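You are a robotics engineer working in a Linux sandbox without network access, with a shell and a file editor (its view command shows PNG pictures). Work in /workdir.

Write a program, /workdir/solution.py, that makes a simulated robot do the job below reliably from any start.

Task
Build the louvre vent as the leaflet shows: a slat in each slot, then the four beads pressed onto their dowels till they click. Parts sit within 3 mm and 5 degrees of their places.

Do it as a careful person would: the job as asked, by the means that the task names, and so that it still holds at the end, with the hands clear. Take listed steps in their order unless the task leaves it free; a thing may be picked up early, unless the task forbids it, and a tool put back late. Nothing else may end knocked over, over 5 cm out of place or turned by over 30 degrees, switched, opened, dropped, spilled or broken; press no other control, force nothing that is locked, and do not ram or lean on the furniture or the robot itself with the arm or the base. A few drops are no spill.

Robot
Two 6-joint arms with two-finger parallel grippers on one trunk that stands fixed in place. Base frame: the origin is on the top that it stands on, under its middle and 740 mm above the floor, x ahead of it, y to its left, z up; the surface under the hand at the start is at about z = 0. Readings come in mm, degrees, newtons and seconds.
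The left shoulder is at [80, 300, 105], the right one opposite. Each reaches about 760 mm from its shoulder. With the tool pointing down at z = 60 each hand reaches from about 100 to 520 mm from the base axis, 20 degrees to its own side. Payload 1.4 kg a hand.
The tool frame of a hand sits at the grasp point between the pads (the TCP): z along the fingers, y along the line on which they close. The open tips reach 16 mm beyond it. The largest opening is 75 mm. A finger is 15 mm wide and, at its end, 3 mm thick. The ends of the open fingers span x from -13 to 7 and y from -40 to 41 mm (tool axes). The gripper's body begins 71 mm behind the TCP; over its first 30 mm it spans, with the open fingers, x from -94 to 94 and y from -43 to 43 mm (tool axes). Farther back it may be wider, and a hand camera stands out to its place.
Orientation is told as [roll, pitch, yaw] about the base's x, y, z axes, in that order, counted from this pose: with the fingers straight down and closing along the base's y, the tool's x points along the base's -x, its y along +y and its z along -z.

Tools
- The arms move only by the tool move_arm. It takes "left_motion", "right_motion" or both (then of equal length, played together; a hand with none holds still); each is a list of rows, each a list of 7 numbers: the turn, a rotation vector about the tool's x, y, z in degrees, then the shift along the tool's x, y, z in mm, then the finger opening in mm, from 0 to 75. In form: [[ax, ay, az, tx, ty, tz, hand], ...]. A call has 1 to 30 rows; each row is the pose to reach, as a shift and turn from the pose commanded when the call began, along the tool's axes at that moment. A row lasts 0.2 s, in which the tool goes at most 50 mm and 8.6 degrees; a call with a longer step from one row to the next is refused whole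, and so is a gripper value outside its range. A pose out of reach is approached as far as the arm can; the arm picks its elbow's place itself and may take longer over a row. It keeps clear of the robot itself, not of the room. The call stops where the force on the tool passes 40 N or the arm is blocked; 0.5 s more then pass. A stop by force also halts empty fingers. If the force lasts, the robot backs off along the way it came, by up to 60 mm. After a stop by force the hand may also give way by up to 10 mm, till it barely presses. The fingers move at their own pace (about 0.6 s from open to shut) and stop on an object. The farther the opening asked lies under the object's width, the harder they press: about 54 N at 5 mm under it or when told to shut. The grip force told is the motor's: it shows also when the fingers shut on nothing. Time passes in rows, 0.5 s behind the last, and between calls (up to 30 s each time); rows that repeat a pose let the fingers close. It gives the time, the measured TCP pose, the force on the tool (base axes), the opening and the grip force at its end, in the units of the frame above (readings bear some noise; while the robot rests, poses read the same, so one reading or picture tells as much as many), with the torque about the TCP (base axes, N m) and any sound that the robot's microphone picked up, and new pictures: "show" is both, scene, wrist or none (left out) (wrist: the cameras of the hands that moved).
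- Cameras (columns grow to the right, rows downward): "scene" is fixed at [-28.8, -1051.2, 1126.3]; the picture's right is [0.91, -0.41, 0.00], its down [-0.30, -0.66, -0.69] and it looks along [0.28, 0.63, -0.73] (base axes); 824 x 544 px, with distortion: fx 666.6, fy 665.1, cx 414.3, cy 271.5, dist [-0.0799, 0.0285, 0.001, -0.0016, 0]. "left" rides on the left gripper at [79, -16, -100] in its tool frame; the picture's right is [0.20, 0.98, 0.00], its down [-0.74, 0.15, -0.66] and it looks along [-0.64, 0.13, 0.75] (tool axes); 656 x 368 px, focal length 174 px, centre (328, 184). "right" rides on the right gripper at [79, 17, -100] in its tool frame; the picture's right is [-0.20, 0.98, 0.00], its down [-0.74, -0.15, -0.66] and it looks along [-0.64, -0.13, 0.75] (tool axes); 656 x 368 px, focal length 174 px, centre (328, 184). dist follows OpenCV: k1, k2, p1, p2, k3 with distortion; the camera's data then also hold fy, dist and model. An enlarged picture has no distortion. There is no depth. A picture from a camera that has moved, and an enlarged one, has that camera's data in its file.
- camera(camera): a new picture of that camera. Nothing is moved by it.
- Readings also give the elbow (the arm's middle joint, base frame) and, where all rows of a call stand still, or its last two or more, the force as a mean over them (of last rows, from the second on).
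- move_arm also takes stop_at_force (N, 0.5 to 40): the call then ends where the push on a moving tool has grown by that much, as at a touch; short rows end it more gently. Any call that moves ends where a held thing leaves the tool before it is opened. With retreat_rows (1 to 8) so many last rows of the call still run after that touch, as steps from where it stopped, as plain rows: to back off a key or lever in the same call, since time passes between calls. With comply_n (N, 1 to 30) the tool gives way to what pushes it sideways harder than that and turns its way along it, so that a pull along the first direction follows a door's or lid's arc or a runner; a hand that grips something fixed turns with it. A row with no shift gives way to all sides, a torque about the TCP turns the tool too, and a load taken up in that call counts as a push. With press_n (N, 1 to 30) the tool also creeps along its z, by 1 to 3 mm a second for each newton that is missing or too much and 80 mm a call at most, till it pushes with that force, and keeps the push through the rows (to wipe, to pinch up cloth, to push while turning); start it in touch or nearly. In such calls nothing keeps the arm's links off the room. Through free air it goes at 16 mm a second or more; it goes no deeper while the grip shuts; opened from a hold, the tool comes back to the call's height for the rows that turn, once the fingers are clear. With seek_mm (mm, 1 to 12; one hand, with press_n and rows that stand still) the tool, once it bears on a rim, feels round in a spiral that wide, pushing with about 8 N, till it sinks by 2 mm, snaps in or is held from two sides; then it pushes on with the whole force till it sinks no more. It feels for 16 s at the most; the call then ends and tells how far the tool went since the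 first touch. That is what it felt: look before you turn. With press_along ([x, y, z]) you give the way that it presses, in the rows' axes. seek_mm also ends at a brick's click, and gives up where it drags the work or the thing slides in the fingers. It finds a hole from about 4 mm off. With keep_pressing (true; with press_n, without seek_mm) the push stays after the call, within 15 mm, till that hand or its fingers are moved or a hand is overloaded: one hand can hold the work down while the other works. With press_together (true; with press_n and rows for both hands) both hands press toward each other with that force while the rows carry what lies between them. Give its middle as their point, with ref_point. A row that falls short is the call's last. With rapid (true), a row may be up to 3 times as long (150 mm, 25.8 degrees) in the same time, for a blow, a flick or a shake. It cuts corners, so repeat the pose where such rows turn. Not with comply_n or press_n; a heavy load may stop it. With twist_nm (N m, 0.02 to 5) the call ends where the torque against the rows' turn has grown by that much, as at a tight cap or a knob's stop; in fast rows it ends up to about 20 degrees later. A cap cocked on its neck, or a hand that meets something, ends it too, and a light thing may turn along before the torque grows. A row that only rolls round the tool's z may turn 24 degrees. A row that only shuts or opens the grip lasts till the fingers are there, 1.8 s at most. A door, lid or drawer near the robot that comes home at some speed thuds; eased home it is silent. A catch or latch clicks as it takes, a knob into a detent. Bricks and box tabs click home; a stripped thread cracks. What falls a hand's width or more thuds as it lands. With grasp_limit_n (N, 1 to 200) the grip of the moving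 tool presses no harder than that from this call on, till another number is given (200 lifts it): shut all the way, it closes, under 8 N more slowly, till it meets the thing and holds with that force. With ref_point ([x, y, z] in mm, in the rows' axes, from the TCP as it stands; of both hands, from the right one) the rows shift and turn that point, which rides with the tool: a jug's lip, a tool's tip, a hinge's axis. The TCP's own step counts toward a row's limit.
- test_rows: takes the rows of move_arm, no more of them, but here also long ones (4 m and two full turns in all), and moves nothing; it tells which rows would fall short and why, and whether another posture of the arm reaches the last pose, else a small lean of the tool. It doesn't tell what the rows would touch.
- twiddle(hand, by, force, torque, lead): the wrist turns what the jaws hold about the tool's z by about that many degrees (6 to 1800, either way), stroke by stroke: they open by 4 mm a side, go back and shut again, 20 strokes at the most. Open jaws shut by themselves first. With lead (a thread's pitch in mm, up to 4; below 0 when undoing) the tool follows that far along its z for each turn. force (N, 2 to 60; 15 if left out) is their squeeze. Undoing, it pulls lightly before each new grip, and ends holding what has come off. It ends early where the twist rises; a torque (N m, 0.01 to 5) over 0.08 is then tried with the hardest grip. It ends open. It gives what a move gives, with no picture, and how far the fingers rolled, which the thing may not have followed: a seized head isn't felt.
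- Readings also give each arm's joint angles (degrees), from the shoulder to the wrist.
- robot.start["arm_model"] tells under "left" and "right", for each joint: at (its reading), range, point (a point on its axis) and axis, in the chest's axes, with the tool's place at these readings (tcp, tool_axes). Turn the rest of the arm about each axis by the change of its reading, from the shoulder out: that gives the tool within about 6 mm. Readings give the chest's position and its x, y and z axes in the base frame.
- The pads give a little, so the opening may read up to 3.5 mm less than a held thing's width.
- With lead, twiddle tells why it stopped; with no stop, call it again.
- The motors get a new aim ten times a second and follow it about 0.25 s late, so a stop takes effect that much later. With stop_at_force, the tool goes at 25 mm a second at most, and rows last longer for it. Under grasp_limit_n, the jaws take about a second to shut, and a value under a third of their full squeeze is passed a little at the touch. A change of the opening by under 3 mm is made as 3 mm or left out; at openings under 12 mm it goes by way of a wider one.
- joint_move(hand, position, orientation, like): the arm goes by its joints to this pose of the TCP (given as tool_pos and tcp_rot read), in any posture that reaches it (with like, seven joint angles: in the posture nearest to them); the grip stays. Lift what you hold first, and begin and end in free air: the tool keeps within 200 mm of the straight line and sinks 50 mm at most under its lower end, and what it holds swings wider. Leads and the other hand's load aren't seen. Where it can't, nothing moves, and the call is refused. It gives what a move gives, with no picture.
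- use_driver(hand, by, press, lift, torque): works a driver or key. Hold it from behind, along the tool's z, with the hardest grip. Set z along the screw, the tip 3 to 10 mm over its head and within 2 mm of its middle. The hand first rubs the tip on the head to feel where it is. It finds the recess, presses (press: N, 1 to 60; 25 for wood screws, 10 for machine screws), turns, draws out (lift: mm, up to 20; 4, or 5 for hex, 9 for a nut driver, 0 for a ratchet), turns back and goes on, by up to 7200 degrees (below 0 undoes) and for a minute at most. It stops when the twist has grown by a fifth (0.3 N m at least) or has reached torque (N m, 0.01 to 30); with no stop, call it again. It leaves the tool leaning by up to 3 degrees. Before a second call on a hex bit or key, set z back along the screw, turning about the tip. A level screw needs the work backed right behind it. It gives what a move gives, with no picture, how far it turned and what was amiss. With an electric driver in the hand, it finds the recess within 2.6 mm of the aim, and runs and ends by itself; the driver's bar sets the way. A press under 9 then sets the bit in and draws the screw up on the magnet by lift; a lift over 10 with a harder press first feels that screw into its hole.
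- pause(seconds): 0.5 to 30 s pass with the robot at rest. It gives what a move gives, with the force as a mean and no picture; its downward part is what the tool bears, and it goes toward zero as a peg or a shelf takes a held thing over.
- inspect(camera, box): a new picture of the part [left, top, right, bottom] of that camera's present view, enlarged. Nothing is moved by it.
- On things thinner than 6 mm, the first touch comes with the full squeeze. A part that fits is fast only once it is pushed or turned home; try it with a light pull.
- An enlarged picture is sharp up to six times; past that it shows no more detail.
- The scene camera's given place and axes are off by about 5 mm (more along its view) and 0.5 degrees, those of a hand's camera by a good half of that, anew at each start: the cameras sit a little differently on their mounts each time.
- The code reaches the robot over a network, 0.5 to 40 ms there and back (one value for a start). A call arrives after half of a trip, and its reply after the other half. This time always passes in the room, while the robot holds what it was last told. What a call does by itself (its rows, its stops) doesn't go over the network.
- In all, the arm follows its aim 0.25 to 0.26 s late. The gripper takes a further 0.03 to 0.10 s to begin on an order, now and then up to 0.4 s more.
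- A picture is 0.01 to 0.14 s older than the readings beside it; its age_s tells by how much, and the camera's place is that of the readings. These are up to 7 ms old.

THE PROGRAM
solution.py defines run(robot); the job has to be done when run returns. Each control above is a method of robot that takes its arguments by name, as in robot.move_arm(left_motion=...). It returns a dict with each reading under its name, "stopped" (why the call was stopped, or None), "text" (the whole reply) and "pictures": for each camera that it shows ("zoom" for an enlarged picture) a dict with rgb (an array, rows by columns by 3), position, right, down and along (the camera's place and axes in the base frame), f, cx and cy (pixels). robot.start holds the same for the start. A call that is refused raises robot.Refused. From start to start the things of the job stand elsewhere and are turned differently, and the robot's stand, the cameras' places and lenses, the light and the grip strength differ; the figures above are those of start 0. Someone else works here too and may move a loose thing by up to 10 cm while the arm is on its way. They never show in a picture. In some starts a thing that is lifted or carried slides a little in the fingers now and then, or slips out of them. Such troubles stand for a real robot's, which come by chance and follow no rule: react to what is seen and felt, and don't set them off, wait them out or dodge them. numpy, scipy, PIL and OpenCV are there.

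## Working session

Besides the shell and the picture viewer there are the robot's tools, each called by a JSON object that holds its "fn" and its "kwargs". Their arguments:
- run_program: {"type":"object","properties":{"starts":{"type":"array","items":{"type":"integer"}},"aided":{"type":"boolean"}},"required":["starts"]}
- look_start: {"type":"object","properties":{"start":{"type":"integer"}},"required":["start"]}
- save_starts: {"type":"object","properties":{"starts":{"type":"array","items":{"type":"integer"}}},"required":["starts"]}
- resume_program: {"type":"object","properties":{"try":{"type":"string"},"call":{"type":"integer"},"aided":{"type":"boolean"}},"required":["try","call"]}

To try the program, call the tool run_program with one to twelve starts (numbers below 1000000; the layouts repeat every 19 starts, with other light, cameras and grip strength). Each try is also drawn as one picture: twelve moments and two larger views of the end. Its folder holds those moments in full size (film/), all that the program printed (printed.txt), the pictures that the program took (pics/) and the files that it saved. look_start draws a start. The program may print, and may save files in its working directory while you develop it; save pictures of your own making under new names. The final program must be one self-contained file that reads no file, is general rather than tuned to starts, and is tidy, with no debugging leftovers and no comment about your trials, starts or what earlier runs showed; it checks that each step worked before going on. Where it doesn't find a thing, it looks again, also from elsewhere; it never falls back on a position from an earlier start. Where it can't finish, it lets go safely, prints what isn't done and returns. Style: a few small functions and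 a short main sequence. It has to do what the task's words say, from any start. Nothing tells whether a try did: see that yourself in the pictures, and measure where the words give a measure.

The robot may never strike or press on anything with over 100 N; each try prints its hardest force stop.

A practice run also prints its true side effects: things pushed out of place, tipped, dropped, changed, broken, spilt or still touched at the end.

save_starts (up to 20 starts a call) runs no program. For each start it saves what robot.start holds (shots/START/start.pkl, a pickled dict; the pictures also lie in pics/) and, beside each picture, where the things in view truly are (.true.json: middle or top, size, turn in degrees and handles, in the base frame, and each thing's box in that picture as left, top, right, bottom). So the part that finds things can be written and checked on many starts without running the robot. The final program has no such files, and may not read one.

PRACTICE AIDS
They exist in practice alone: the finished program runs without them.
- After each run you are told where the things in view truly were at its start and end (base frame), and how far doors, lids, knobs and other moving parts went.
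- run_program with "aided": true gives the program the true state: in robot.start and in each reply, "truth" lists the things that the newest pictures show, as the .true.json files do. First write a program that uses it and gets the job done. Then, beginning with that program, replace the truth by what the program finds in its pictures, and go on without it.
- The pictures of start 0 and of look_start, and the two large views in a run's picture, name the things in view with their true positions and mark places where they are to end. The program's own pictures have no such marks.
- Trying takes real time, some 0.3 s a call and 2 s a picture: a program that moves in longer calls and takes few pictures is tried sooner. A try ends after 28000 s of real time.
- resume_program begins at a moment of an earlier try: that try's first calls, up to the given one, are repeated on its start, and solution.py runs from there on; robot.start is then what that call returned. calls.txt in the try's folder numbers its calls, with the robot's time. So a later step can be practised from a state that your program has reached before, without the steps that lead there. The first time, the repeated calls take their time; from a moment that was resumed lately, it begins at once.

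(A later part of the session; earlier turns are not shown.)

{"fn": "run_program", "kwargs": {"starts": [23,24,30,32,33,34,35,36]}}

```text
start 23: the program ran to its end; ended at 1547 s after 717 calls; force stops 0; side effects: none; picture: runs/022_start23/film.png
truly, at the start (base frame, mm): louvre slat middle [196.0, 356.0, 28.0], turned -96.0 degrees; louvre slat middle [192.0, 315.0, 28.0], turned -96.0 degrees; louvre slat middle [188.0, 273.0, 28.0], turned -96.0 degrees; louvre slat middle [184.0, 231.0, 28.0], turned -96.0 degrees; louvre slat middle [180.0, 189.0, 28.0], turned -96.0 degrees; louvre slat middle [245.0, -408.0, 28.0], turned -107.0 degrees; louvre slat middle [233.0, -448.0, 28.0], turned -107.0 degrees; louvre slat middle [221.0, -488.0, 28.0], turned -107.0 degrees; louvre slat middle [209.0, -529.0, 28.0], turned -107.0 degrees; long bead middle [433.0, -102.0, 6.0], turned -89.0 degrees; short bead middle [513.0, 283.0, 6.0], turned 147.0 degrees; long bead middle [484.0, -95.0, 6.0], turned -90.0 degrees; short bead middle [413.0, -444.0, 6.0], turned 127.0 degrees; slat holder middle [188.0, 273.0, 11.0], turned -96.0 degrees; slat holder middle [227.0, -468.0, 11.0], turned -107.0 degrees; leaflet middle [616.0, -123.0, 133.0], turned -92.0 degrees
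truly, at the end (base frame, mm): louvre slat middle [285.0, -30.0, 20.0], turned 90.0 degrees; louvre slat middle [285.0, 4.0, 20.0], turned 90.0 degrees; louvre slat middle [285.0, 38.0, 20.0], turned 90.0 degrees; louvre slat middle [285.0, -64.0, 20.0], turned 90.0 degrees; louvre slat middle [285.0, -98.0, 20.0], turned 90.0 degrees; louvre slat middle [285.0, -234.0, 20.0], turned -90.0 degrees; louvre slat middle [286.0, -200.0, 20.0], turned -90.0 degrees; louvre slat middle [285.0, -166.0, 20.0], turned -90.0 degrees; louvre slat middle [285.0, -132.0, 20.0], turned -90.0 degrees; long bead middle [361.0, -100.0, 46.0], turned -90.0 degrees; short bead middle [285.0, 77.0, 46.0], turned 90.0 degrees; long bead middle [209.0, -100.0, 46.0], turned -90.0 degrees; short bead middle [285.0, -277.0, 46.0], turned 90.0 degrees; slat holder middle [227.0, -469.0, 11.0], turned -106.0 degrees; slat holder middle [188.0, 272.0, 11.0], turned -96.0 degrees
717 1535

start 24: the program ran to its end; ended at 1032 s after 526 calls; force stops 0; side effects: none; picture: runs/022_start24/film.png
truly, at the start (base frame, mm): louvre slat middle [335.0, 222.0, 28.0], turned -106.0 degrees; louvre slat middle [323.0, 182.0, 28.0], turned -106.0 degrees; louvre slat middle [312.0, 141.0, 28.0], turned -106.0 degrees; louvre slat middle [300.0, 101.0, 28.0], turned -106.0 degrees; louvre slat middle [289.0, 61.0, 28.0], turned -106.0 degrees; louvre slat middle [177.0, -521.0, 28.0], turned -63.0 degrees; louvre slat middle [196.0, -558.0, 28.0], turned -63.0 degrees; louvre slat middle [215.0, -595.0, 28.0], turned -63.0 degrees; louvre slat middle [234.0, -633.0, 28.0], turned -63.0 degrees; long bead middle [475.0, -151.0, 6.0], turned -94.0 degrees; short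 bead middle [550.0, 173.0, 6.0], turned -137.0 degrees; long bead middle [533.0, -250.0, 6.0], turned -90.0 degrees; short bead middle [505.0, -569.0, 6.0], turned 72.0 degrees; slat holder middle [312.0, 141.0, 11.0], turned -106.0 degrees; leaflet middle [665.0, -260.0, 133.0], turned -91.0 degrees; slat holder middle [205.0, -577.0, 11.0], turned -63.0 degrees
truly, at the end (base frame, mm): louvre slat middle [335.0, -112.0, 20.0], turned 90.0 degrees; louvre slat middle [334.0, -146.0, 20.0], turned 90.0 degrees; louvre slat middle [335.0, -180.0, 20.0], turned 90.0 degrees; louvre slat middle [335.0, -214.0, 20.0], turned -90.0 degrees; louvre slat middle [335.0, -248.0, 20.0], turned -90.0 degrees; louvre slat middle [335.0, -384.0, 20.0], turned -90.0 degrees; louvre slat middle [335.0, -350.0, 20.0], turned -90.0 degrees; louvre slat middle [335.0, -316.0, 20.0], turned -90.0 degrees; louvre slat middle [335.0, -282.0, 20.0], turned -90.0 degrees; long bead middle [411.0, -250.0, 46.0], turned -90.0 degrees; short bead middle [550.0, 173.0, 6.0], turned -137.0 degrees; long bead middle [533.0, -250.0, 6.0], turned -90.0 degrees; short bead middle [505.0, -569.0, 6.0], turned 72.0 degrees; slat holder middle [207.0, -579.0, 11.0], turned -63.0 degrees
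c525 Trying again: no long bead can be reached
c525 Trying again: no long bead can be reached
c525 Trying again: no long bead can be reached
c525 Trying again: no long bead can be reached
c525 Trying again: no long bead can be reached
c525 Trying again: no long bead can be reached
c525 Stopped, as no long bead can be reached. Not done: long bead 2, short bead 1, short bead 2
526 1015

start 30: the program ran to its end; ended at 1568 s after 749 calls; force stops 0; side effects: none; picture: runs/022_start30/film.png
truly, at the start (base frame, mm): louvre slat middle [225.0, 303.0, 28.0], turned -77.0 degrees; louvre slat middle [234.0, 262.0, 28.0], turned -77.0 degrees; louvre slat middle [243.0, 221.0, 28.0], turned -77.0 degrees; louvre slat middle [252.0, 180.0, 28.0], turned -77.0 degrees; louvre slat middle [261.0, 139.0, 28.0], turned -77.0 degrees; louvre slat middle [198.0, -337.0, 28.0], turned -100.0 degrees; louvre slat middle [190.0, -378.0, 28.0], turned -100.0 degrees; louvre slat middle [182.0, -419.0, 28.0], turned -100.0 degrees; louvre slat middle [175.0, -461.0, 28.0], turned -100.0 degrees; long bead middle [480.0, 4.0, 6.0], turned -89.0 degrees; short bead middle [206.0, 397.0, 6.0], turned 90.0 degrees; long bead middle [533.0, -100.0, 6.0], turned -90.0 degrees; short bead middle [413.0, -442.0, 6.0], turned -20.0 degrees; slat holder middle [243.0, 221.0, 11.0], turned -77.0 degrees; slat holder middle [186.0, -399.0, 11.0], turned -100.0 degrees; leaflet middle [668.0, -94.0, 133.0], turned -90.0 degrees
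truly, at the end (base frame, mm): louvre slat middle [335.0, -30.0, 20.0], turned 90.0 degrees; louvre slat middle [335.0, -64.0, 20.0], turned 90.0 degrees; louvre slat middle [335.0, -98.0, 20.0], turned 90.0 degrees; louvre slat middle [335.0, -132.0, 20.0], turned -90.0 degrees; louvre slat middle [335.0, -166.0, 20.0], turned -90.0 degrees; louvre slat middle [335.0, 38.0, 20.0], turned -90.0 degrees; louvre slat middle [335.0, 4.0, 20.0], turned -90.0 degrees; louvre slat middle [335.0, -234.0, 20.0], turned -90.0 degrees; louvre slat middle [335.0, -200.0, 20.0], turned -90.0 degrees; long bead middle [411.0, -100.0, 46.0], turned -90.0 degrees; short bead middle [335.0, 77.0, 46.0], turned 90.0 degrees; long bead middle [258.0, -100.0, 46.0], turned -90.0 degrees; short bead middle [335.0, -277.0, 46.0], turned 90.0 degrees; slat holder middle [186.0, -400.0, 11.0], turned -100.0 degrees; slat holder middle [243.0, 222.0, 11.0], turned -77.0 degrees
c673 Trying again: the short bead didn't go in
749 1449

start 32: the program ran to its end; ended at 1258 s after 635 calls; force stops 0; side effects: none; picture: runs/022_start32/film.png
truly, at the start (base frame, mm): louvre slat middle [271.0, 337.0, 28.0], turned -99.0 degrees; louvre slat middle [264.0, 295.0, 28.0], turned -99.0 degrees; louvre slat middle [258.0, 254.0, 28.0], turned -99.0 degrees; louvre slat middle [251.0, 212.0, 28.0], turned -99.0 degrees; louvre slat middle [244.0, 171.0, 28.0], turned -99.0 degrees; louvre slat middle [200.0, -393.0, 28.0], turned -96.0 degrees; louvre slat middle [195.0, -435.0, 28.0], turned -96.0 degrees; louvre slat middle [190.0, -476.0, 28.0], turned -96.0 degrees; louvre slat middle [186.0, -518.0, 28.0], turned -96.0 degrees; long bead middle [428.0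, -195.0, 6.0], turned -89.0 degrees; short bead middle [548.0, 197.0, 6.0], turned -49.0 degrees; long bead middle [484.0, -83.0, 6.0], turned -89.0 degrees; short bead middle [405.0, -500.0, 6.0], turned 57.0 degrees; slat holder middle [258.0, 254.0, 11.0], turned -99.0 degrees; leaflet middle [614.0, -126.0, 133.0], turned -88.0 degrees; slat holder middle [193.0, -455.0, 11.0], turned -96.0 degrees
truly, at the end (base frame, mm): louvre slat middle [285.0, 4.0, 20.0], turned 90.0 degrees; louvre slat middle [285.0, -30.0, 20.0], turned 90.0 degrees; louvre slat middle [285.0, -64.0, 20.0], turned 90.0 degrees; louvre slat middle [285.0, -98.0, 20.0], turned 90.0 degrees; louvre slat middle [285.0, -132.0, 20.0], turned 90.0 degrees; louvre slat middle [285.0, 38.0, 20.0], turned 90.0 degrees; louvre slat middle [285.0, -234.0, 20.0], turned -90.0 degrees; louvre slat middle [285.0, -200.0, 20.0], turned -90.0 degrees; louvre slat middle [285.0, -166.0, 20.0], turned -90.0 degrees; long bead middle [362.0, -100.0, 46.0], turned -90.0 degrees; short bead middle [630.0, 206.0, 6.0], turned -50.0 degrees; long bead middle [209.0, -100.0, 46.0], turned -90.0 degrees; short bead middle [285.0, -277.0, 46.0], turned 90.0 degrees; slat holder middle [193.0, -458.0, 11.0], turned -95.0 degrees; slat holder middle [258.0, 254.0, 11.0], turned -100.0 degrees
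c625 Trying again: the short bead is not where it was
c634 Trying again: no short bead can be reached
c634 Trying again: no short bead can be reached
c634 Trying again: no short bead can be reached
c634 Trying again: no short bead can be reached
c634 Trying again: no short bead can be reached
c634 Stopped, as no short bead can be reached. Not done: short bead 2
635 1224

start 33: the program ran to its end; ended at 1649 s after 865 calls; force stops 0; side effects: none; picture: runs/022_start33/film.png
truly, at the start (base frame, mm): louvre slat middle [301.0, 416.0, 28.0], turned -67.0 degrees; louvre slat middle [318.0, 377.0, 28.0], turned -67.0 degrees; louvre slat middle [334.0, 339.0, 28.0], turned -67.0 degrees; louvre slat middle [351.0, 300.0, 28.0], turned -67.0 degrees; louvre slat middle [367.0, 262.0, 28.0], turned -67.0 degrees; louvre slat middle [190.0, -295.0, 28.0], turned -70.0 degrees; louvre slat middle [204.0, -334.0, 28.0], turned -70.0 degrees; louvre slat middle [219.0, -373.0, 28.0], turned -70.0 degrees; louvre slat middle [233.0, -413.0, 28.0], turned -70.0 degrees; long bead middle [475.0, -51.0, 6.0], turned -90.0 degrees; short bead middle [605.0, 314.0, 6.0], turned 153.0 degrees; long bead middle [518.0, -26.0, 6.0], turned -89.0 degrees; short bead middle [473.0, -426.0, 6.0], turned -105.0 degrees; slat holder middle [334.0, 339.0, 11.0], turned -67.0 degrees; slat holder middle [211.0, -354.0, 11.0], turned -70.0 degrees; leaflet middle [666.0, -36.0, 133.0], turned -88.0 degrees
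truly, at the end (base frame, mm): louvre slat middle [335.0, 20.0, 20.0], turned 90.0 degrees; louvre slat middle [335.0, -14.0, 20.0], turned -90.0 degrees; louvre slat middle [335.0, -48.0, 20.0], turned -90.0 degrees; louvre slat middle [335.0, -82.0, 20.0], turned -90.0 degrees; louvre slat middle [335.0, -116.0, 20.0], turned -90.0 degrees; louvre slat middle [335.0, 88.0, 20.0], turned 90.0 degrees; louvre slat middle [335.0, 54.0, 20.0], turned -90.0 degrees; louvre slat middle [335.0, -184.0, 20.0], turned -90.0 degrees; louvre slat middle [335.0, -150.0, 20.0], turned -90.0 degrees; long bead middle [411.0, -50.0, 46.0], turned -90.0 degrees; short bead middle [335.0, 127.0, 46.0], turned 90.0 degrees; long bead middle [258.0, -50.0, 46.0], turned -90.0 degrees; short bead middle [335.0, -227.0, 46.0], turned -90.0 degrees; slat holder middle [212.0, -355.0, 11.0], turned -69.0 degrees; slat holder middle [335.0, 338.0, 11.0], turned -67.0 degrees
c424 Trying again: the slat didn't go in
c444 Trying again: the slat didn't go in
c464 Trying again: the slat didn't go in
c493 Trying again: the slat didn't go in
c522 Trying again: the slat didn't go in
865 1587

start 34: the program ran to its end; ended at 1401 s after 698 calls; force stops 0; side effects: none; picture: runs/022_start34/film.png
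truly, at the start (base frame, mm): louvre slat middle [216.0, 321.0, 28.0], turned -102.0 degrees; louvre slat middle [207.0, 280.0, 28.0], turned -102.0 degrees; louvre slat middle [199.0, 239.0, 28.0], turned -102.0 degrees; louvre slat middle [190.0, 198.0, 28.0], turned -102.0 degrees; louvre slat middle [181.0, 157.0, 28.0], turned -102.0 degrees; louvre slat middle [334.0, -394.0, 28.0], turned -72.0 degrees; louvre slat middle [347.0, -434.0, 28.0], turned -72.0 degrees; louvre slat middle [360.0, -474.0, 28.0], turned -72.0 degrees; louvre slat middle [373.0, -514.0, 28.0], turned -72.0 degrees; long bead middle [483.0, -78.0, 6.0], turned -91.0 degrees; short bead middle [387.0, 330.0, 6.0], turned -157.0 degrees; long bead middle [534.0, -50.0, 6.0], turned -90.0 degrees; short bead middle [531.0, -478.0, 6.0], turned -174.0 degrees; slat holder middle [354.0, -454.0, 11.0], turned -72.0 degrees; slat holder middle [199.0, 239.0, 11.0], turned -102.0 degrees
truly, at the end (base frame, mm): louvre slat middle [335.0, -30.0, 20.0], turned 90.0 degrees; louvre slat middle [335.0, -64.0, 20.0], turned 90.0 degrees; louvre slat middle [335.0, 4.0, 20.0], turned 90.0 degrees; louvre slat middle [335.0, 38.0, 20.0], turned 90.0 degrees; louvre slat middle [335.0, -98.0, 20.0], turned 90.0 degrees; louvre slat middle [335.0, -234.0, 20.0], turned -90.0 degrees; louvre slat middle [335.0, -200.0, 20.0], turned -90.0 degrees; louvre slat middle [335.0, -166.0, 20.0], turned -90.0 degrees; louvre slat middle [335.0, -132.0, 20.0], turned -90.0 degrees; long bead middle [411.0, -100.0, 46.0], turned -90.0 degrees; short bead middle [335.0, 77.0, 46.0], turned -90.0 degrees; long bead middle [259.0, -100.0, 46.0], turned -90.0 degrees; short bead middle [335.0, -277.0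, 46.0], turned -90.0 degrees; slat holder middle [355.0, -458.0, 11.0], turned -73.0 degrees; slat holder middle [198.0, 238.0, 11.0], turned -102.0 degrees
c557 Trying again: the right hand doesn't get there
698 1385

start 35: the program ran to its end; ended at 1282 s after 685 calls; force stops 0; side effects: none; picture: runs/022_start35/film.png
truly, at the start (base frame, mm): louvre slat middle [267.0, 374.0, 28.0], turned -95.0 degrees; louvre slat middle [264.0, 333.0, 28.0], turned -95.0 degrees; louvre slat middle [260.0, 291.0, 28.0], turned -95.0 degrees; louvre slat middle [256.0, 249.0, 28.0], turned -95.0 degrees; louvre slat middle [252.0, 207.0, 28.0], turned -95.0 degrees; louvre slat middle [186.0, -339.0, 28.0], turned -70.0 degrees; louvre slat middle [200.0, -379.0, 28.0], turned -70.0 degrees; louvre slat middle [214.0, -418.0, 28.0], turned -70.0 degrees; louvre slat middle [229.0, -458.0, 28.0], turned -70.0 degrees; long bead middle [435.0, 33.0, 6.0], turned -89.0 degrees; short bead middle [384.0, 455.0, 6.0], turned -68.0 degrees; long bead middle [487.0, -39.0, 6.0], turned -91.0 degrees; short bead middle [449.0, -390.0, 6.0], turned -51.0 degrees; slat holder middle [260.0, 291.0, 11.0], turned -95.0 degrees; slat holder middle [207.0, -398.0, 11.0], turned -70.0 degrees; leaflet middle [616.0, -80.0, 133.0], turned -90.0 degrees
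truly, at the end (base frame, mm): louvre slat middle [285.0, 54.0, 20.0], turned 90.0 degrees; louvre slat middle [285.0, 20.0, 20.0], turned 90.0 degrees; louvre slat middle [285.0, -14.0, 20.0], turned 90.0 degrees; louvre slat middle [285.0, -48.0, 20.0], turned 90.0 degrees; louvre slat middle [285.0, -82.0, 20.0], turned 90.0 degrees; louvre slat middle [285.0, 88.0, 20.0], turned -90.0 degrees; louvre slat middle [285.0, -150.0, 20.0], turned -90.0 degrees; louvre slat middle [285.0, -184.0, 20.0], turned -90.0 degrees; louvre slat middle [285.0, -116.0, 20.0], turned -90.0 degrees; long bead middle [361.0, -50.0, 46.0], turned -90.0 degrees; short bead middle [285.0, 127.0, 46.0], turned -90.0 degrees; long bead middle [209.0, -50.0, 46.0], turned -90.0 degrees; short bead middle [285.0, -227.0, 46.0], turned -90.0 degrees; slat holder middle [209.0, -402.0, 11.0], turned -71.0 degrees; slat holder middle [260.0, 291.0, 11.0], turned -95.0 degrees
685 1251

start 36: the program ran to its end; ended at 1528 s after 748 calls; force stops 0; side effects: none; picture: runs/022_start36/film.png
truly, at the start (base frame, mm): louvre slat middle [213.0, 358.0, 28.0], turned -74.0 degrees; louvre slat middle [224.0, 318.0, 28.0], turned -74.0 degrees; louvre slat middle [236.0, 278.0, 28.0], turned -74.0 degrees; louvre slat middle [248.0, 237.0, 28.0], turned -74.0 degrees; louvre slat middle [259.0, 197.0, 28.0], turned -74.0 degrees; louvre slat middle [325.0, -367.0, 28.0], turned -124.0 degrees; louvre slat middle [302.0, -401.0, 28.0], turned -124.0 degrees; louvre slat middle [278.0, -436.0, 28.0], turned -124.0 degrees; louvre slat middle [254.0, -471.0, 28.0], turned -124.0 degrees; long bead middle [480.0, -2.0, 6.0], turned 94.0 degrees; short bead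 middle [504.0, 265.0, 6.0], turned 38.0 degrees; long bead middle [533.0, -50.0, 6.0], turned -90.0 degrees; short bead middle [563.0, -447.0, 6.0], turned -115.0 degrees; slat holder middle [290.0, -419.0, 11.0], turned -124.0 degrees; slat holder middle [236.0, 278.0, 11.0], turned -74.0 degrees; leaflet middle [667.0, -128.0, 133.0], turned -88.0 degrees
truly, at the end (base frame, mm): louvre slat middle [335.0, 88.0, 20.0], turned 90.0 degrees; louvre slat middle [335.0, 54.0, 20.0], turned 90.0 degrees; louvre slat middle [335.0, 20.0, 20.0], turned -90.0 degrees; louvre slat middle [335.0, -14.0, 20.0], turned 90.0 degrees; louvre slat middle [335.0, -48.0, 20.0], turned 90.0 degrees; louvre slat middle [335.0, -184.0, 20.0], turned -90.0 degrees; louvre slat middle [335.0, -150.0, 20.0], turned -90.0 degrees; louvre slat middle [335.0, -116.0, 20.0], turned -90.0 degrees; louvre slat middle [335.0, -82.0, 20.0], turned -90.0 degrees; long bead middle [411.0, -50.0, 46.0], turned 90.0 degrees; short bead middle [335.0, 127.0, 46.0], turned 90.0 degrees; long bead middle [258.0, -50.0, 46.0], turned -90.0 degrees; short bead middle [335.0, -227.0, 46.0], turned -90.0 degrees; slat holder middle [290.0, -419.0, 11.0], turned -124.0 degrees; slat holder middle [236.0, 276.0, 11.0], turned -74.0 degrees
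c713 Trying again: the short bead didn't go in
748 1474
```

```bash
cd /workdir; ls; ls runs; ls dev dev/p; wc -l dev/p/*.py
```

```text
dev
dump.py
pics
runs
shots
solution.py
start0
v
020_start1
020_start10
020_start11
020_start3
020_start4
020_start5
020_start7
020_start8
021_start11
021_start12
021_start13
021_start14
021_start3
021_start4
021_start5
021_start9
022_start23
022_start24
022_start30
022_start32
022_start33
022_start34
022_start35
022_start36
dev:
V.pkl
V2.pkl
V3.pkl
__pycache__
ana5.py
bundle.py
bundle2.py
bundle3.py
dbg.py
ed.py
errm.py
exp1.py
exp2.py
exp3.py
exp4.py
exp5.py
feas.py
fing.py
fing2.py
fric.py
hook.py
lg.sh
mock.py
mont.py
p
reach.py
seats.txt
show.py
slips.py
t1.py
t10.py
t11.py
t12.py
t13.py
t14.py
t2.py
t3.py
t4.py
t5.py
t6.py
t7.py
t8.py
t9.py
truth.py
vis.py
xlib.py

dev/p:
a_geo.py
b_shapes.py
c_vision.py
d_kin.py
e_arm.py
f_plan.py
g_bench.py
h_skills.py
i_main.py
  100 dev/p/a_geo.py
  146 dev/p/b_shapes.py
  143 dev/p/c_vision.py
   39 dev/p/d_kin.py
  186 dev/p/e_arm.py
  205 dev/p/f_plan.py
  140 dev/p/g_bench.py
  193 dev/p/h_skills.py
   82 dev/p/i_main.py
 1234 total
```

```bash
cd /workdir/dev/p; cat a_geo.py b_shapes.py c_vision.py
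```

```text
"""Builds the louvre vent: nine slats into the frame's slots, then four beads onto their dowels.

Lengths are mm and angles degrees. A pose is a 4x4 matrix; a twist is a shift and a rotation vector.
Things are found and followed by fitting models of their edges to the pictures.
"""
import collections
import contextlib
import copy
import functools
import itertools

import cv2
import numpy as np
from scipy.spatial import ConvexHull
from scipy.spatial.transform import Rotation

EX, EY, EZ = np.eye(3)
inv, norm = np.linalg.inv, np.linalg.norm


class Trouble(Exception):
    """A step that did not work out."""


class Lost(Trouble):
    """A thing is no longer where it was thought to be."""

    def __init__(self, thing, how):
        super().__init__(f"the {thing.shape.name} {how}")
        self.thing = thing


# ---------------------------------------------------------------- geometry

def pose(at=(0, 0, 0), turn=(0, 0, 0)):
    at, w = np.broadcast_arrays(np.asarray(at, float), np.radians(turn))
    angle, K = norm(w, axis=-1)[..., None, None] / np.pi, np.cross(np.eye(3), w[..., None, :])
    M = np.zeros(at.shape[:-1] + (4, 4))
    M[..., :3, :3] = np.eye(3) + np.sinc(angle) * K + np.sinc(angle / 2) ** 2 / 2 * K @ K
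    M[..., :3, 3], M[..., 3, 3] = at, 1
    return M


def about(axis, angle):
    return pose(turn=np.multiply.outer(angle, axis))


def along(axis, distance):
    return pose(np.multiply.outer(distance, axis))


def twist(M):
    turn = Rotation.from_matrix(M[..., :3, :3].reshape(-1, 3, 3)).as_rotvec(degrees=True)
    return np.concatenate([M[..., :3, 3], turn.reshape(M.shape[:-2] + (3,))], -1)


def untwist(x):
    return pose(x[..., :3], x[..., 3:])


def carried(M):
    """The matrix that takes a small twist from the axes M into those that M is given in."""
    R = M[:3, :3]
    return np.block([[R, np.radians(np.cross(M[:3, 3], R.T).T)], [0 * R, R]])


def spread(*sigmas):
    return np.diag(np.square(sigmas, dtype=float))


def turned(M, X):
    return np.asarray(X, float) @ np.swapaxes(M[..., :3, :3], -1, -2)


def apply(M, X):
    return turned(M, X) + (M[..., None, :3, 3] if np.ndim(X) > 1 else M[..., :3, 3])


def unit(v):
    return v / (norm(v, axis=-1, keepdims=True) + 1e-12)


def grid(*axes):
    return np.array(list(itertools.product(*axes)), float)


def solid(points):
    """A convex body as the planes that bound it."""
    return np.unique(ConvexHull(points).equations.round(5), axis=0)


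def placed(M, solids):
    back = inv(M)
    return [planes @ back for planes in solids]


def clearance(points, solids):
    """How far each set of points stays from the solids."""
    return np.min([(points @ s[:, :3].T + s[:, 3]).max(-1).min(-1) for s in solids], axis=0)


# ---------------------------------------------------------------- the parts

# How an edge shows: the weights of brightness and redness inside against outside, and whether the sign is known.
BRIGHTER, DARKER, REDDER, ORANGE, TOP, ANY = (1, 0, 1), (-1, 0, 1), (0, 2.5, 1), (0, .45, 1), (1, 1, 1), (.45, 2.5, 0)
EDGE = np.dtype([(k, float, 3) for k in ("at", "way", "out", "face", "back", "cue")] + [("length", float), ("weight", float)])
SIDES = (-1, 1)
# A shape's pose as it rests on the bench, the level bars that it then shows (middle x, y, half length, half width),
# and how closely these tell its place.
Pattern = collections.namedtuple("Pattern", "rest level cue bars slack", defaults=[3])


class Shape:
    """Points on a thing's visible edges, the convex bodies that it fills, and the patterns that it makes from above."""

    def __init__(self, name, *patterns, sure=.85):
        self.name, self.patterns, self.edges, self.solids = name, patterns, np.zeros(0, EDGE), []
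        self.sure = sure  # the share of its edges that has to fit to rule out a look-alike

    def edge(self, a, b, out, face, cue, back=None, step=3, weight=1):
        """An edge of a face; with the face behind it given, it counts only where it is an outline."""
        a, b = np.array([a, b], float)
        length = norm(b - a)
        new = np.zeros(int(np.ceil(length / step)), EDGE)
        new["at"] = (a + b) / 2 + np.outer((np.arange(len(new)) + .5) / len(new) - .5, b - a) * max(.6, 1 - 1.6 / length)
        new["way"], new["out"], new["face"], new["cue"] = (b - a) / length, out, face, cue
        new["back"], new["length"], new["weight"] = -np.array(face) if back is None else back, length / len(new), weight
        self.edges = np.concatenate([self.edges, new])

    def hull(self, points, cue, step=3):
        """A convex body, seen by its outline. Short edges count more, as they alone tell where a bar ends."""
        hull = ConvexHull(points)
        for i, k in np.ndindex(hull.neighbors.shape):
            face, back = hull.equations[[i, hull.neighbors[i, k]], :3]
            if i < hull.neighbors[i, k] and face @ back < .999:
                a, b = np.delete(points[hull.simplices[i]], k, 0)
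                self.edge(a, b, face + back, face, cue, back, step, 1 if norm(a - b) > 50 else 2.5)
        self.solids.append(solid(points))
        return self

    def plus(self, other, M):
        """This shape with another one built in at M."""
        both, new = copy.copy(self), other.edges.copy()
        new["at"] = apply(M, new["at"])
        for name in ("way", "out", "face", "back"):
            new[name] = turned(M, new[name])
        both.edges, both.solids = np.concatenate([self.edges, new]), self.solids + placed(M, other.solids)
        return both


SLANT, FRAME_TOP, SLOT_YS = 35, 40, -147.6 + 34 * np.arange(9)
DOWELS = [(x * 76.5, y * 120) for x in SIDES for y in SIDES] + [(x * 55, y * 177) for x in SIDES for y in SIDES]


def frame_shape():
    z, run = FRAME_TOP, np.tan(np.radians(SLANT))
    shape = Shape("frame", Pattern(pose(), z, TOP, [(0, 0, 95, 195), (0, 0, -65, 165)]), sure=.6)
    for s in SIDES:
        shape.edge((s * 95, -195, z), (s * 95, 195, z), s * EX, EZ, TOP)
        shape.edge((s * 95, -195, 0), (s * 95, 195, 0), -EZ, s * EX, REDDER, step=6)
        shape.edge((s * 65, -165, 0), (s * 65, 165, 0), -EZ, -s * EX, REDDER, step=6)
        shape.edge((-65, s * 165, z), (65, s * 165, z), -s * EY, EZ, TOP)
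        shape.edge((-65, s * 165, 0), (65, s * 165, 0), -EZ, -s * EY, REDDER, step=6)
        for a, b in zip(np.r_[-165, SLOT_YS + 5.4], np.r_[SLOT_YS - 7, 165]):
            shape.edge((s * 65, a, z), (s * 65, b, z), -s * EX, EZ, TOP)
        for y in SLOT_YS:
            shape.edge((s * 73, y - 4, z), (s * 73, y + 5.4, z), -s * EX, EZ, BRIGHTER)
            shape.edge((s * 65, y + 5.4, z), (s * 73, y + 5.4, z), -EY, EZ, BRIGHTER)
            for k in SIDES:
                shape.edge(*[(s * 65, y + k * 4.14 + d * run, z - d) for d in (6, 31)], -k * EY, -s * EX, BRIGHTER, step=4)
        for k in SIDES:
            shape.edge((k * 95, s * 195, z), (k * 38, s * 195, z), s * EY, EZ, TOP)
            shape.edge((k * 95, s * 195, 0), (k * 45, s * 195, 0), -EZ, s * EY, REDDER, step=6)
        shape.solids += [solid(grid((s * 65, s * 95), (-195, 195), (0, z))), solid(grid((-95, 95), (s * 165, s * 195), (0, z)))]
    for x, y in DOWELS:
        shape.solids.append(solid(grid((x - 2.5, x + 2.5), (y - 2.5, y + 2.5), (z, z + 10))))
        for angle in range(0, 360, 20):
            back, out, face = turned(about(EZ, [angle - 10, angle, angle + 10]), EX)
            shape.edge((x, y, z + 1) + 3.05 * out, (x, y, z + 6.5) + 3.05 * out, out, face, DARKER, back, step=2)
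    return shape


def slat_shape():
    corner = np.array([(72.5, 3, 15), (70.75, 2.43, 16.75), (69.6, .93, 17.9)])
    shape = Shape("slat", Pattern(pose((0, 0, 3), (90, 0, 0)), 4, TOP, [(0, 0, 72, 18)]))
    shape.hull((grid(SIDES, SIDES, SIDES)[:, None] * corner).reshape(-1, 3), ANY, step=2)
    shape.half, shape.offsets, shape.alike = np.array([72.5, 3, 18]), (0, 15, 30, 45, -20, -40), pose(turn=np.eye(4, 3, -1) * 180)
    return shape


def bead_shape(name, half, hole, offsets):
    ends = (-half, half)
    shape = Shape(name, Pattern(pose((0, 0, 6)), 7, ORANGE, [(0, 0, half, 12)]))
    shape.hull(np.r_[grid(ends, (-12, 12), (-6, 2.4)), grid(ends, (-8.5, 8.5), [6])], ORANGE)
    for s, angle in grid(SIDES, range(0, 360, 30)):
        out, way = turned(about(EZ, angle), [EX, EY])
        rim = (s * hole, 0, 6) + 3.3 * out
        shape.edge(rim - .8 * way, rim + .8 * way, -out, EZ, BRIGHTER, weight=2.5)
    shape.half, shape.hole, shape.offsets, shape.alike = np.array([half, 12, 6]), hole, offsets, about(EZ, [0, 180])
    return shape


@functools.cache
def holder_shape(half, places):
    """A holder's block, with slats standing at these places along it."""
    patterns = Pattern(pose(), 46, TOP, [(0, y, 72, 3) for y in places]), Pattern(pose(), 14, REDDER, [(0, 0, 50, half)])
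    shape = Shape("holder", *(pattern for pattern in patterns if pattern.bars))
    shape.hull(grid((-50, 50), (-half, half), (0, 22)), REDDER)
    for y in places:
        shape = shape.plus(SLAT, pose((0, y, 28)))
    return shape


def leaflet_shape():
    shape = Shape("leaflet", Pattern(pose(), 0, BRIGHTER, [(40, 0, 40, 210)], 40), sure=.68)
    corners = np.array([(0, -210, 1), (0, 210, 1), (153, 210, 265), (153, -210, 265)], float)
    face = unit(np.cross(corners[2] - corners[1], EY))
    for a, b in zip(corners, np.roll(corners, -1, 0)):
        shape.edge(a, b, (a + b) / 2 - corners.mean(0), face, BRIGHTER, step=6)
    shape.solids.append(solid(np.r_[corners, corners * (1.25, 1, 0)]))
    return shape


@functools.cache
def hand_shape(opening):
    """The fingers' outlines and the gripper's bodies, in the tool's axes."""
    shape, slope = Shape("hand"), unit(EZ - EX)
    for s in SIDES:
        def at(*points):
            return (np.array(points) + opening / 2 * EY) * (1, s, 1)
        shape.edge(*at((7, 3.35, 13), (7, 6.4, -4)), s * EY, EX, DARKER, step=2)
        shape.edge(*at((7, 8.05, -12), (7.15, 21.4, -44)), s * EY, EX, DARKER)
        shape.edge(*at((7, -.65, 13), (7.15, 2.8, -44)), EX - s * EY, EX, DARKER, -s * EY)
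        shape.edge(*at((-6.3, -.4, 13), (-37.1, 1.4, -20)), -EX - s * EY, -s * EY, DARKER, slope)
        shape.edge(*at((7, .4, 16), (7, 2.2, 16)), EZ, EX, DARKER, step=.6)
        for part in (FINGER[:2], FINGER[1:]):
            shape.solids.append(solid(at(*np.concatenate([grid((back, 7), (0, out), [z]) for z, back, out in part]))))
    shape.solids.append(solid(grid((-94, 12), np.multiply(SIDES, max(48, opening / 2 + 28)), (-56, -200))))
    return shape


FINGER = (16, -5, 2.8), (-8, -28, 7), (-56, -80, 26)  # sections: z, the back edge's x, the thickness
FRAME, SLAT, LEAFLET = frame_shape(), slat_shape(), leaflet_shape()
LONG_BEAD = bead_shape("long bead", 164.5, 120, (45, 65, 85, 105, 130))
SHORT_BEAD = bead_shape("short bead", 88.5, 55, (0, -20, 20, 40, 65))


# ---------------------------------------------------------------- fitting shapes to pictures

RANDOM = np.random.default_rng(0)


class View:
    """An undistorted picture, or an enlarged part of one, as brightness and redness."""

    def __init__(self, picture):
        self.rgb = picture["rgb"].astype("f4")
        self.tone = np.dstack([self.rgb.mean(2), self.rgb[..., 0] - self.rgb[..., 1]])
        self.f, self.centre, self.size = picture["f"], np.array([picture["cx"], picture["cy"]]), np.array(self.rgb.shape[1::-1])
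        self.camera = pose(picture["position"])
        self.camera[:3, :3] = Rotation.from_matrix(np.transpose([picture[k] for k in ("right", "down", "along")])).as_matrix()

    def project(self, Y):
        return Y[..., :2] / np.maximum(Y[..., 2:], 1) * self.f + self.centre

    def shows(self, Y):
        return (Y[..., 2] > 20) & (abs(self.project(Y) - self.size / 2) < self.size / 2 - 3).all(-1)


def sample(image, pixels):
    return cv2.remap(image, (pixels - .5).astype("f4"), None, cv2.INTER_LINEAR, borderMode=cv2.BORDER_REPLICATE)


def hidden(Y, solids):
    """Which points, in the camera's axes, lie behind one of the solids."""
    found = np.zeros(len(Y), bool)
    for planes in solids:
        rate = Y @ planes[:, :3].T + 1e-9
        meet = -(planes[:, 3] + .3) / rate
        found |= np.where(rate < 0, meet, 0).max(1) < np.where(rate > 0, meet, 1).min(1).clip(max=1)
    return found


def visible(view, shape, M, hiders):
    """The edge points that should show: the points, their pixels, outward directions, cues and weights."""
    edges = shape.edges
    Y = apply(M, edges["at"])
    ray = unit(Y) @ M[:3, :3]
    plain = (edges["face"] == -edges["back"]).all(1)
    seen = ((edges["face"] * ray).sum(1) * (edges["back"] * ray).sum(1) < -.03 * plain) & view.shows(Y)
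    seen[seen] = ~hidden(Y[seen], placed(M, shape.solids) + hiders)
    edges, Y = edges[seen], Y[seen]
    pixels = view.project(Y)
    way, out = (view.project(Y + .1 * turned(M, edges[k])) - pixels for k in ("way", "out"))
    normal = unit(way[:, ::-1] * (-1, 1))
    normal *= np.sign((out * normal).sum(1))[:, None]
    return edges["at"], pixels, normal, edges["cue"], edges["weight"] * (norm(way, axis=1) * edges["length"] * 2.5).clip(max=1.5)


def contrast(step, cue):
    return np.where(cue[..., 2] > 0, (step * cue[..., :2]).sum(-1), norm(step * cue[..., :2], axis=-1))


def nearest_edges(view, pixels, normal, cue, reach):
    """How far along its normal each point's edge lies in the picture, and whether there is one."""
    offsets = np.arange(-reach - 1.5, reach + 1.6, .5)
    lines = pixels[:, None] + normal[:, None] * offsets[:, None]
    tone = sum(sample(view.tone, lines + (normal[:, ::-1] * (-k, k))[:, None]) for k in (-1, 0, 1)) / 3
    steps = contrast(tone[:, :-4] - tone[:, 4:], cue[:, None])
    a, b, c, offsets = steps[:, :-2], steps[:, 1:-1], steps[:, 2:], offsets[3:-3]
    power = np.where((b >= a) & (b > c), np.minimum(b / (tone[:, 3:-3, 0] + 20), .35), 0)
    best = np.arange(len(pixels)), (power * np.exp(-.5 * (offsets / reach) ** 2)).argmax(1)
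    return offsets[best[1]] + .25 * (a - c)[best] / np.minimum((a - 2 * b + c)[best], -1e-6), power[best] > .05


def refine(view, shape, M, doubt, hiders, x):
    """Moves the shape at M by a twist onto the edges. Gives the share that fits, the twist and its doubt."""
    prior = inv(doubt)
    for reach in (4, 3, 2, 1.5):
        X, pixels, normal, cue, weight = visible(view, shape, M @ untwist(x), hiders)
        if not len(X):
            return 0, x, doubt
        offset, there = nearest_edges(view, pixels, normal, cue, reach)
        found = pixels + normal * offset[:, None]
        for k in range(4):
            Y = apply(M @ untwist(x), X)
            miss = ((view.project(Y) - found) * normal).sum(1)
            slope = view.f * np.c_[normal, -(normal * Y[:, :2]).sum(1) / Y[:, 2]] / Y[:, 2:] @ M[:3, :3]
            J = np.c_[slope, np.radians(np.cross(turned(untwist(x), X), slope))]
            trust = weight * there / (1 + (miss * (2 + k) / reach) ** 2) ** 2 / max(1, reach / 2) ** 2
            left = inv(J.T @ (J * trust[:, None]) + prior)
            x = x - left @ (J.T @ (trust * miss) + prior @ x)
    return (weight * there * (abs(miss) < .8)).sum() / (weight.sum() + 8), x, left


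def guesses(view, shape, M, doubt, hiders):
    """Some twists within the doubt that lay the shape's edges roughly on the picture's."""
    X, pixels, normal, cue, weight = visible(view, shape, M, hiders)
    if weight.sum() < 5:
        return []
    chosen = RANDOM.choice(len(X), 120, p=weight / weight.sum())
    X, pixels, normal, cue = X[chosen], pixels[chosen], normal[chosen], cue[chosen]
    root, prior = np.linalg.cholesky(doubt).T, inv(doubt)
    tries = RANDOM.normal(size=(3000, 6)) @ root * 1.3
    width = np.quantile(abs(((view.project(apply(M @ untwist(tries[:100]), X)) - pixels) * normal).sum(-1)).mean(0), .9)
    if width < 1.5:
        return []
    for shrink in (.3, .15, .08):
        blur = np.clip(width * shrink * 1.3, 1.2, 6)
        soft = cv2.GaussianBlur(view.tone, (0, 0), blur)
        at = view.project(apply(M @ untwist(tries), X))
        inner, outer = sample(soft, at - normal * blur), sample(soft, at + normal * blur)
        score = (contrast(inner - outer, cue) / (inner[..., 0] + outer[..., 0] + 40)).clip(-.03, .15).mean(1)
        best = tries[np.argsort((tries @ prior * tries).sum(1) * 3e-4 - score)[:30]]
        tries = np.r_[best, np.tile(best, (40, 1)) + RANDOM.normal(size=(1200, 6)) @ root * shrink]
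    return list(best[[0, 1, 3, 9, 20]])


def locate(view, shape, M, doubt, hiders):
    """The best fit of a shape that is thought to lie at M from the camera."""
    fits = [refine(view, shape, M, doubt, hiders, x) for x in [np.zeros(6)] + guesses(view, shape, M, doubt, hiders)]
    return max(fits, key=lambda fit: fit[0] - .003 * fit[1] @ inv(doubt) @ fit[1])


BENCH_XS, BENCH_YS, CELL = np.arange(20, 720, 3), np.arange(-780, 780, 3), 3


def spots(view, camera, pattern, yaws):
    """Where on the bench a pattern shows best."""
    Y = apply(inv(camera), np.stack(np.broadcast_arrays(BENCH_XS, BENCH_YS[:, None], pattern.level), -1))
    tone = cv2.GaussianBlur(sample(cv2.GaussianBlur(view.tone, (0, 0), .7), view.project(Y)), (0, 0), .8)
    slopes = np.array(np.gradient(tone @ np.array(pattern.cue[:2]))[::-1]) / (tone[..., 0] + 20) * view.shows(Y)
    slopes = (slopes / (norm(slopes, axis=0) + .04)).astype("f4")
    corners = [[(x + a * abs(dx), y + b * abs(dy), 0) for a, b in ((-1, -1), (1, -1), (1, 1), (-1, 1))[::int(np.sign(dx))]]
               for x, y, dx, dy in pattern.bars]
    sides = [(np.array(bar[i - 1]), np.array(bar[i])) for bar in corners for i in range(4)]
    points = np.concatenate([np.linspace(a, b, int(norm(b - a)) + 1) for a, b in sides])
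    inward = np.concatenate([[np.cross(EZ, unit(b - a)) * (1 if norm(b - a) > 50 else 2.5)] * (int(norm(b - a)) + 1) for a, b in sides])
    half, scores = int(norm(points, axis=1).max() / CELL) + 1, []
    for turn in about(EZ, yaws):
        column, row = np.rint(turned(turn, points)[:, :2].T / CELL).astype(int) + half
        kernels = np.zeros((2 * half + 1, 2 * half + 1, 3), "f4")
        np.add.at(kernels, (row, column), turned(turn, inward) / len(points))
        scores.append(sum(cv2.filter2D(slopes[k], -1, kernels[..., k], borderType=cv2.BORDER_CONSTANT) for k in (0, 1)))
    best, yaw = np.max(scores, 0), yaws[np.argmax(scores, 0)]
    peaks = np.argwhere(best == cv2.dilate(best, np.ones((11, 11))))
    peaks = peaks[np.argsort(-best[tuple(peaks.T)])[:30]]
    return [pose((BENCH_XS[j], BENCH_YS[i], 0), (0, 0, yaw[i, j])) for i, j in peaks if best[i, j] > .12]
```

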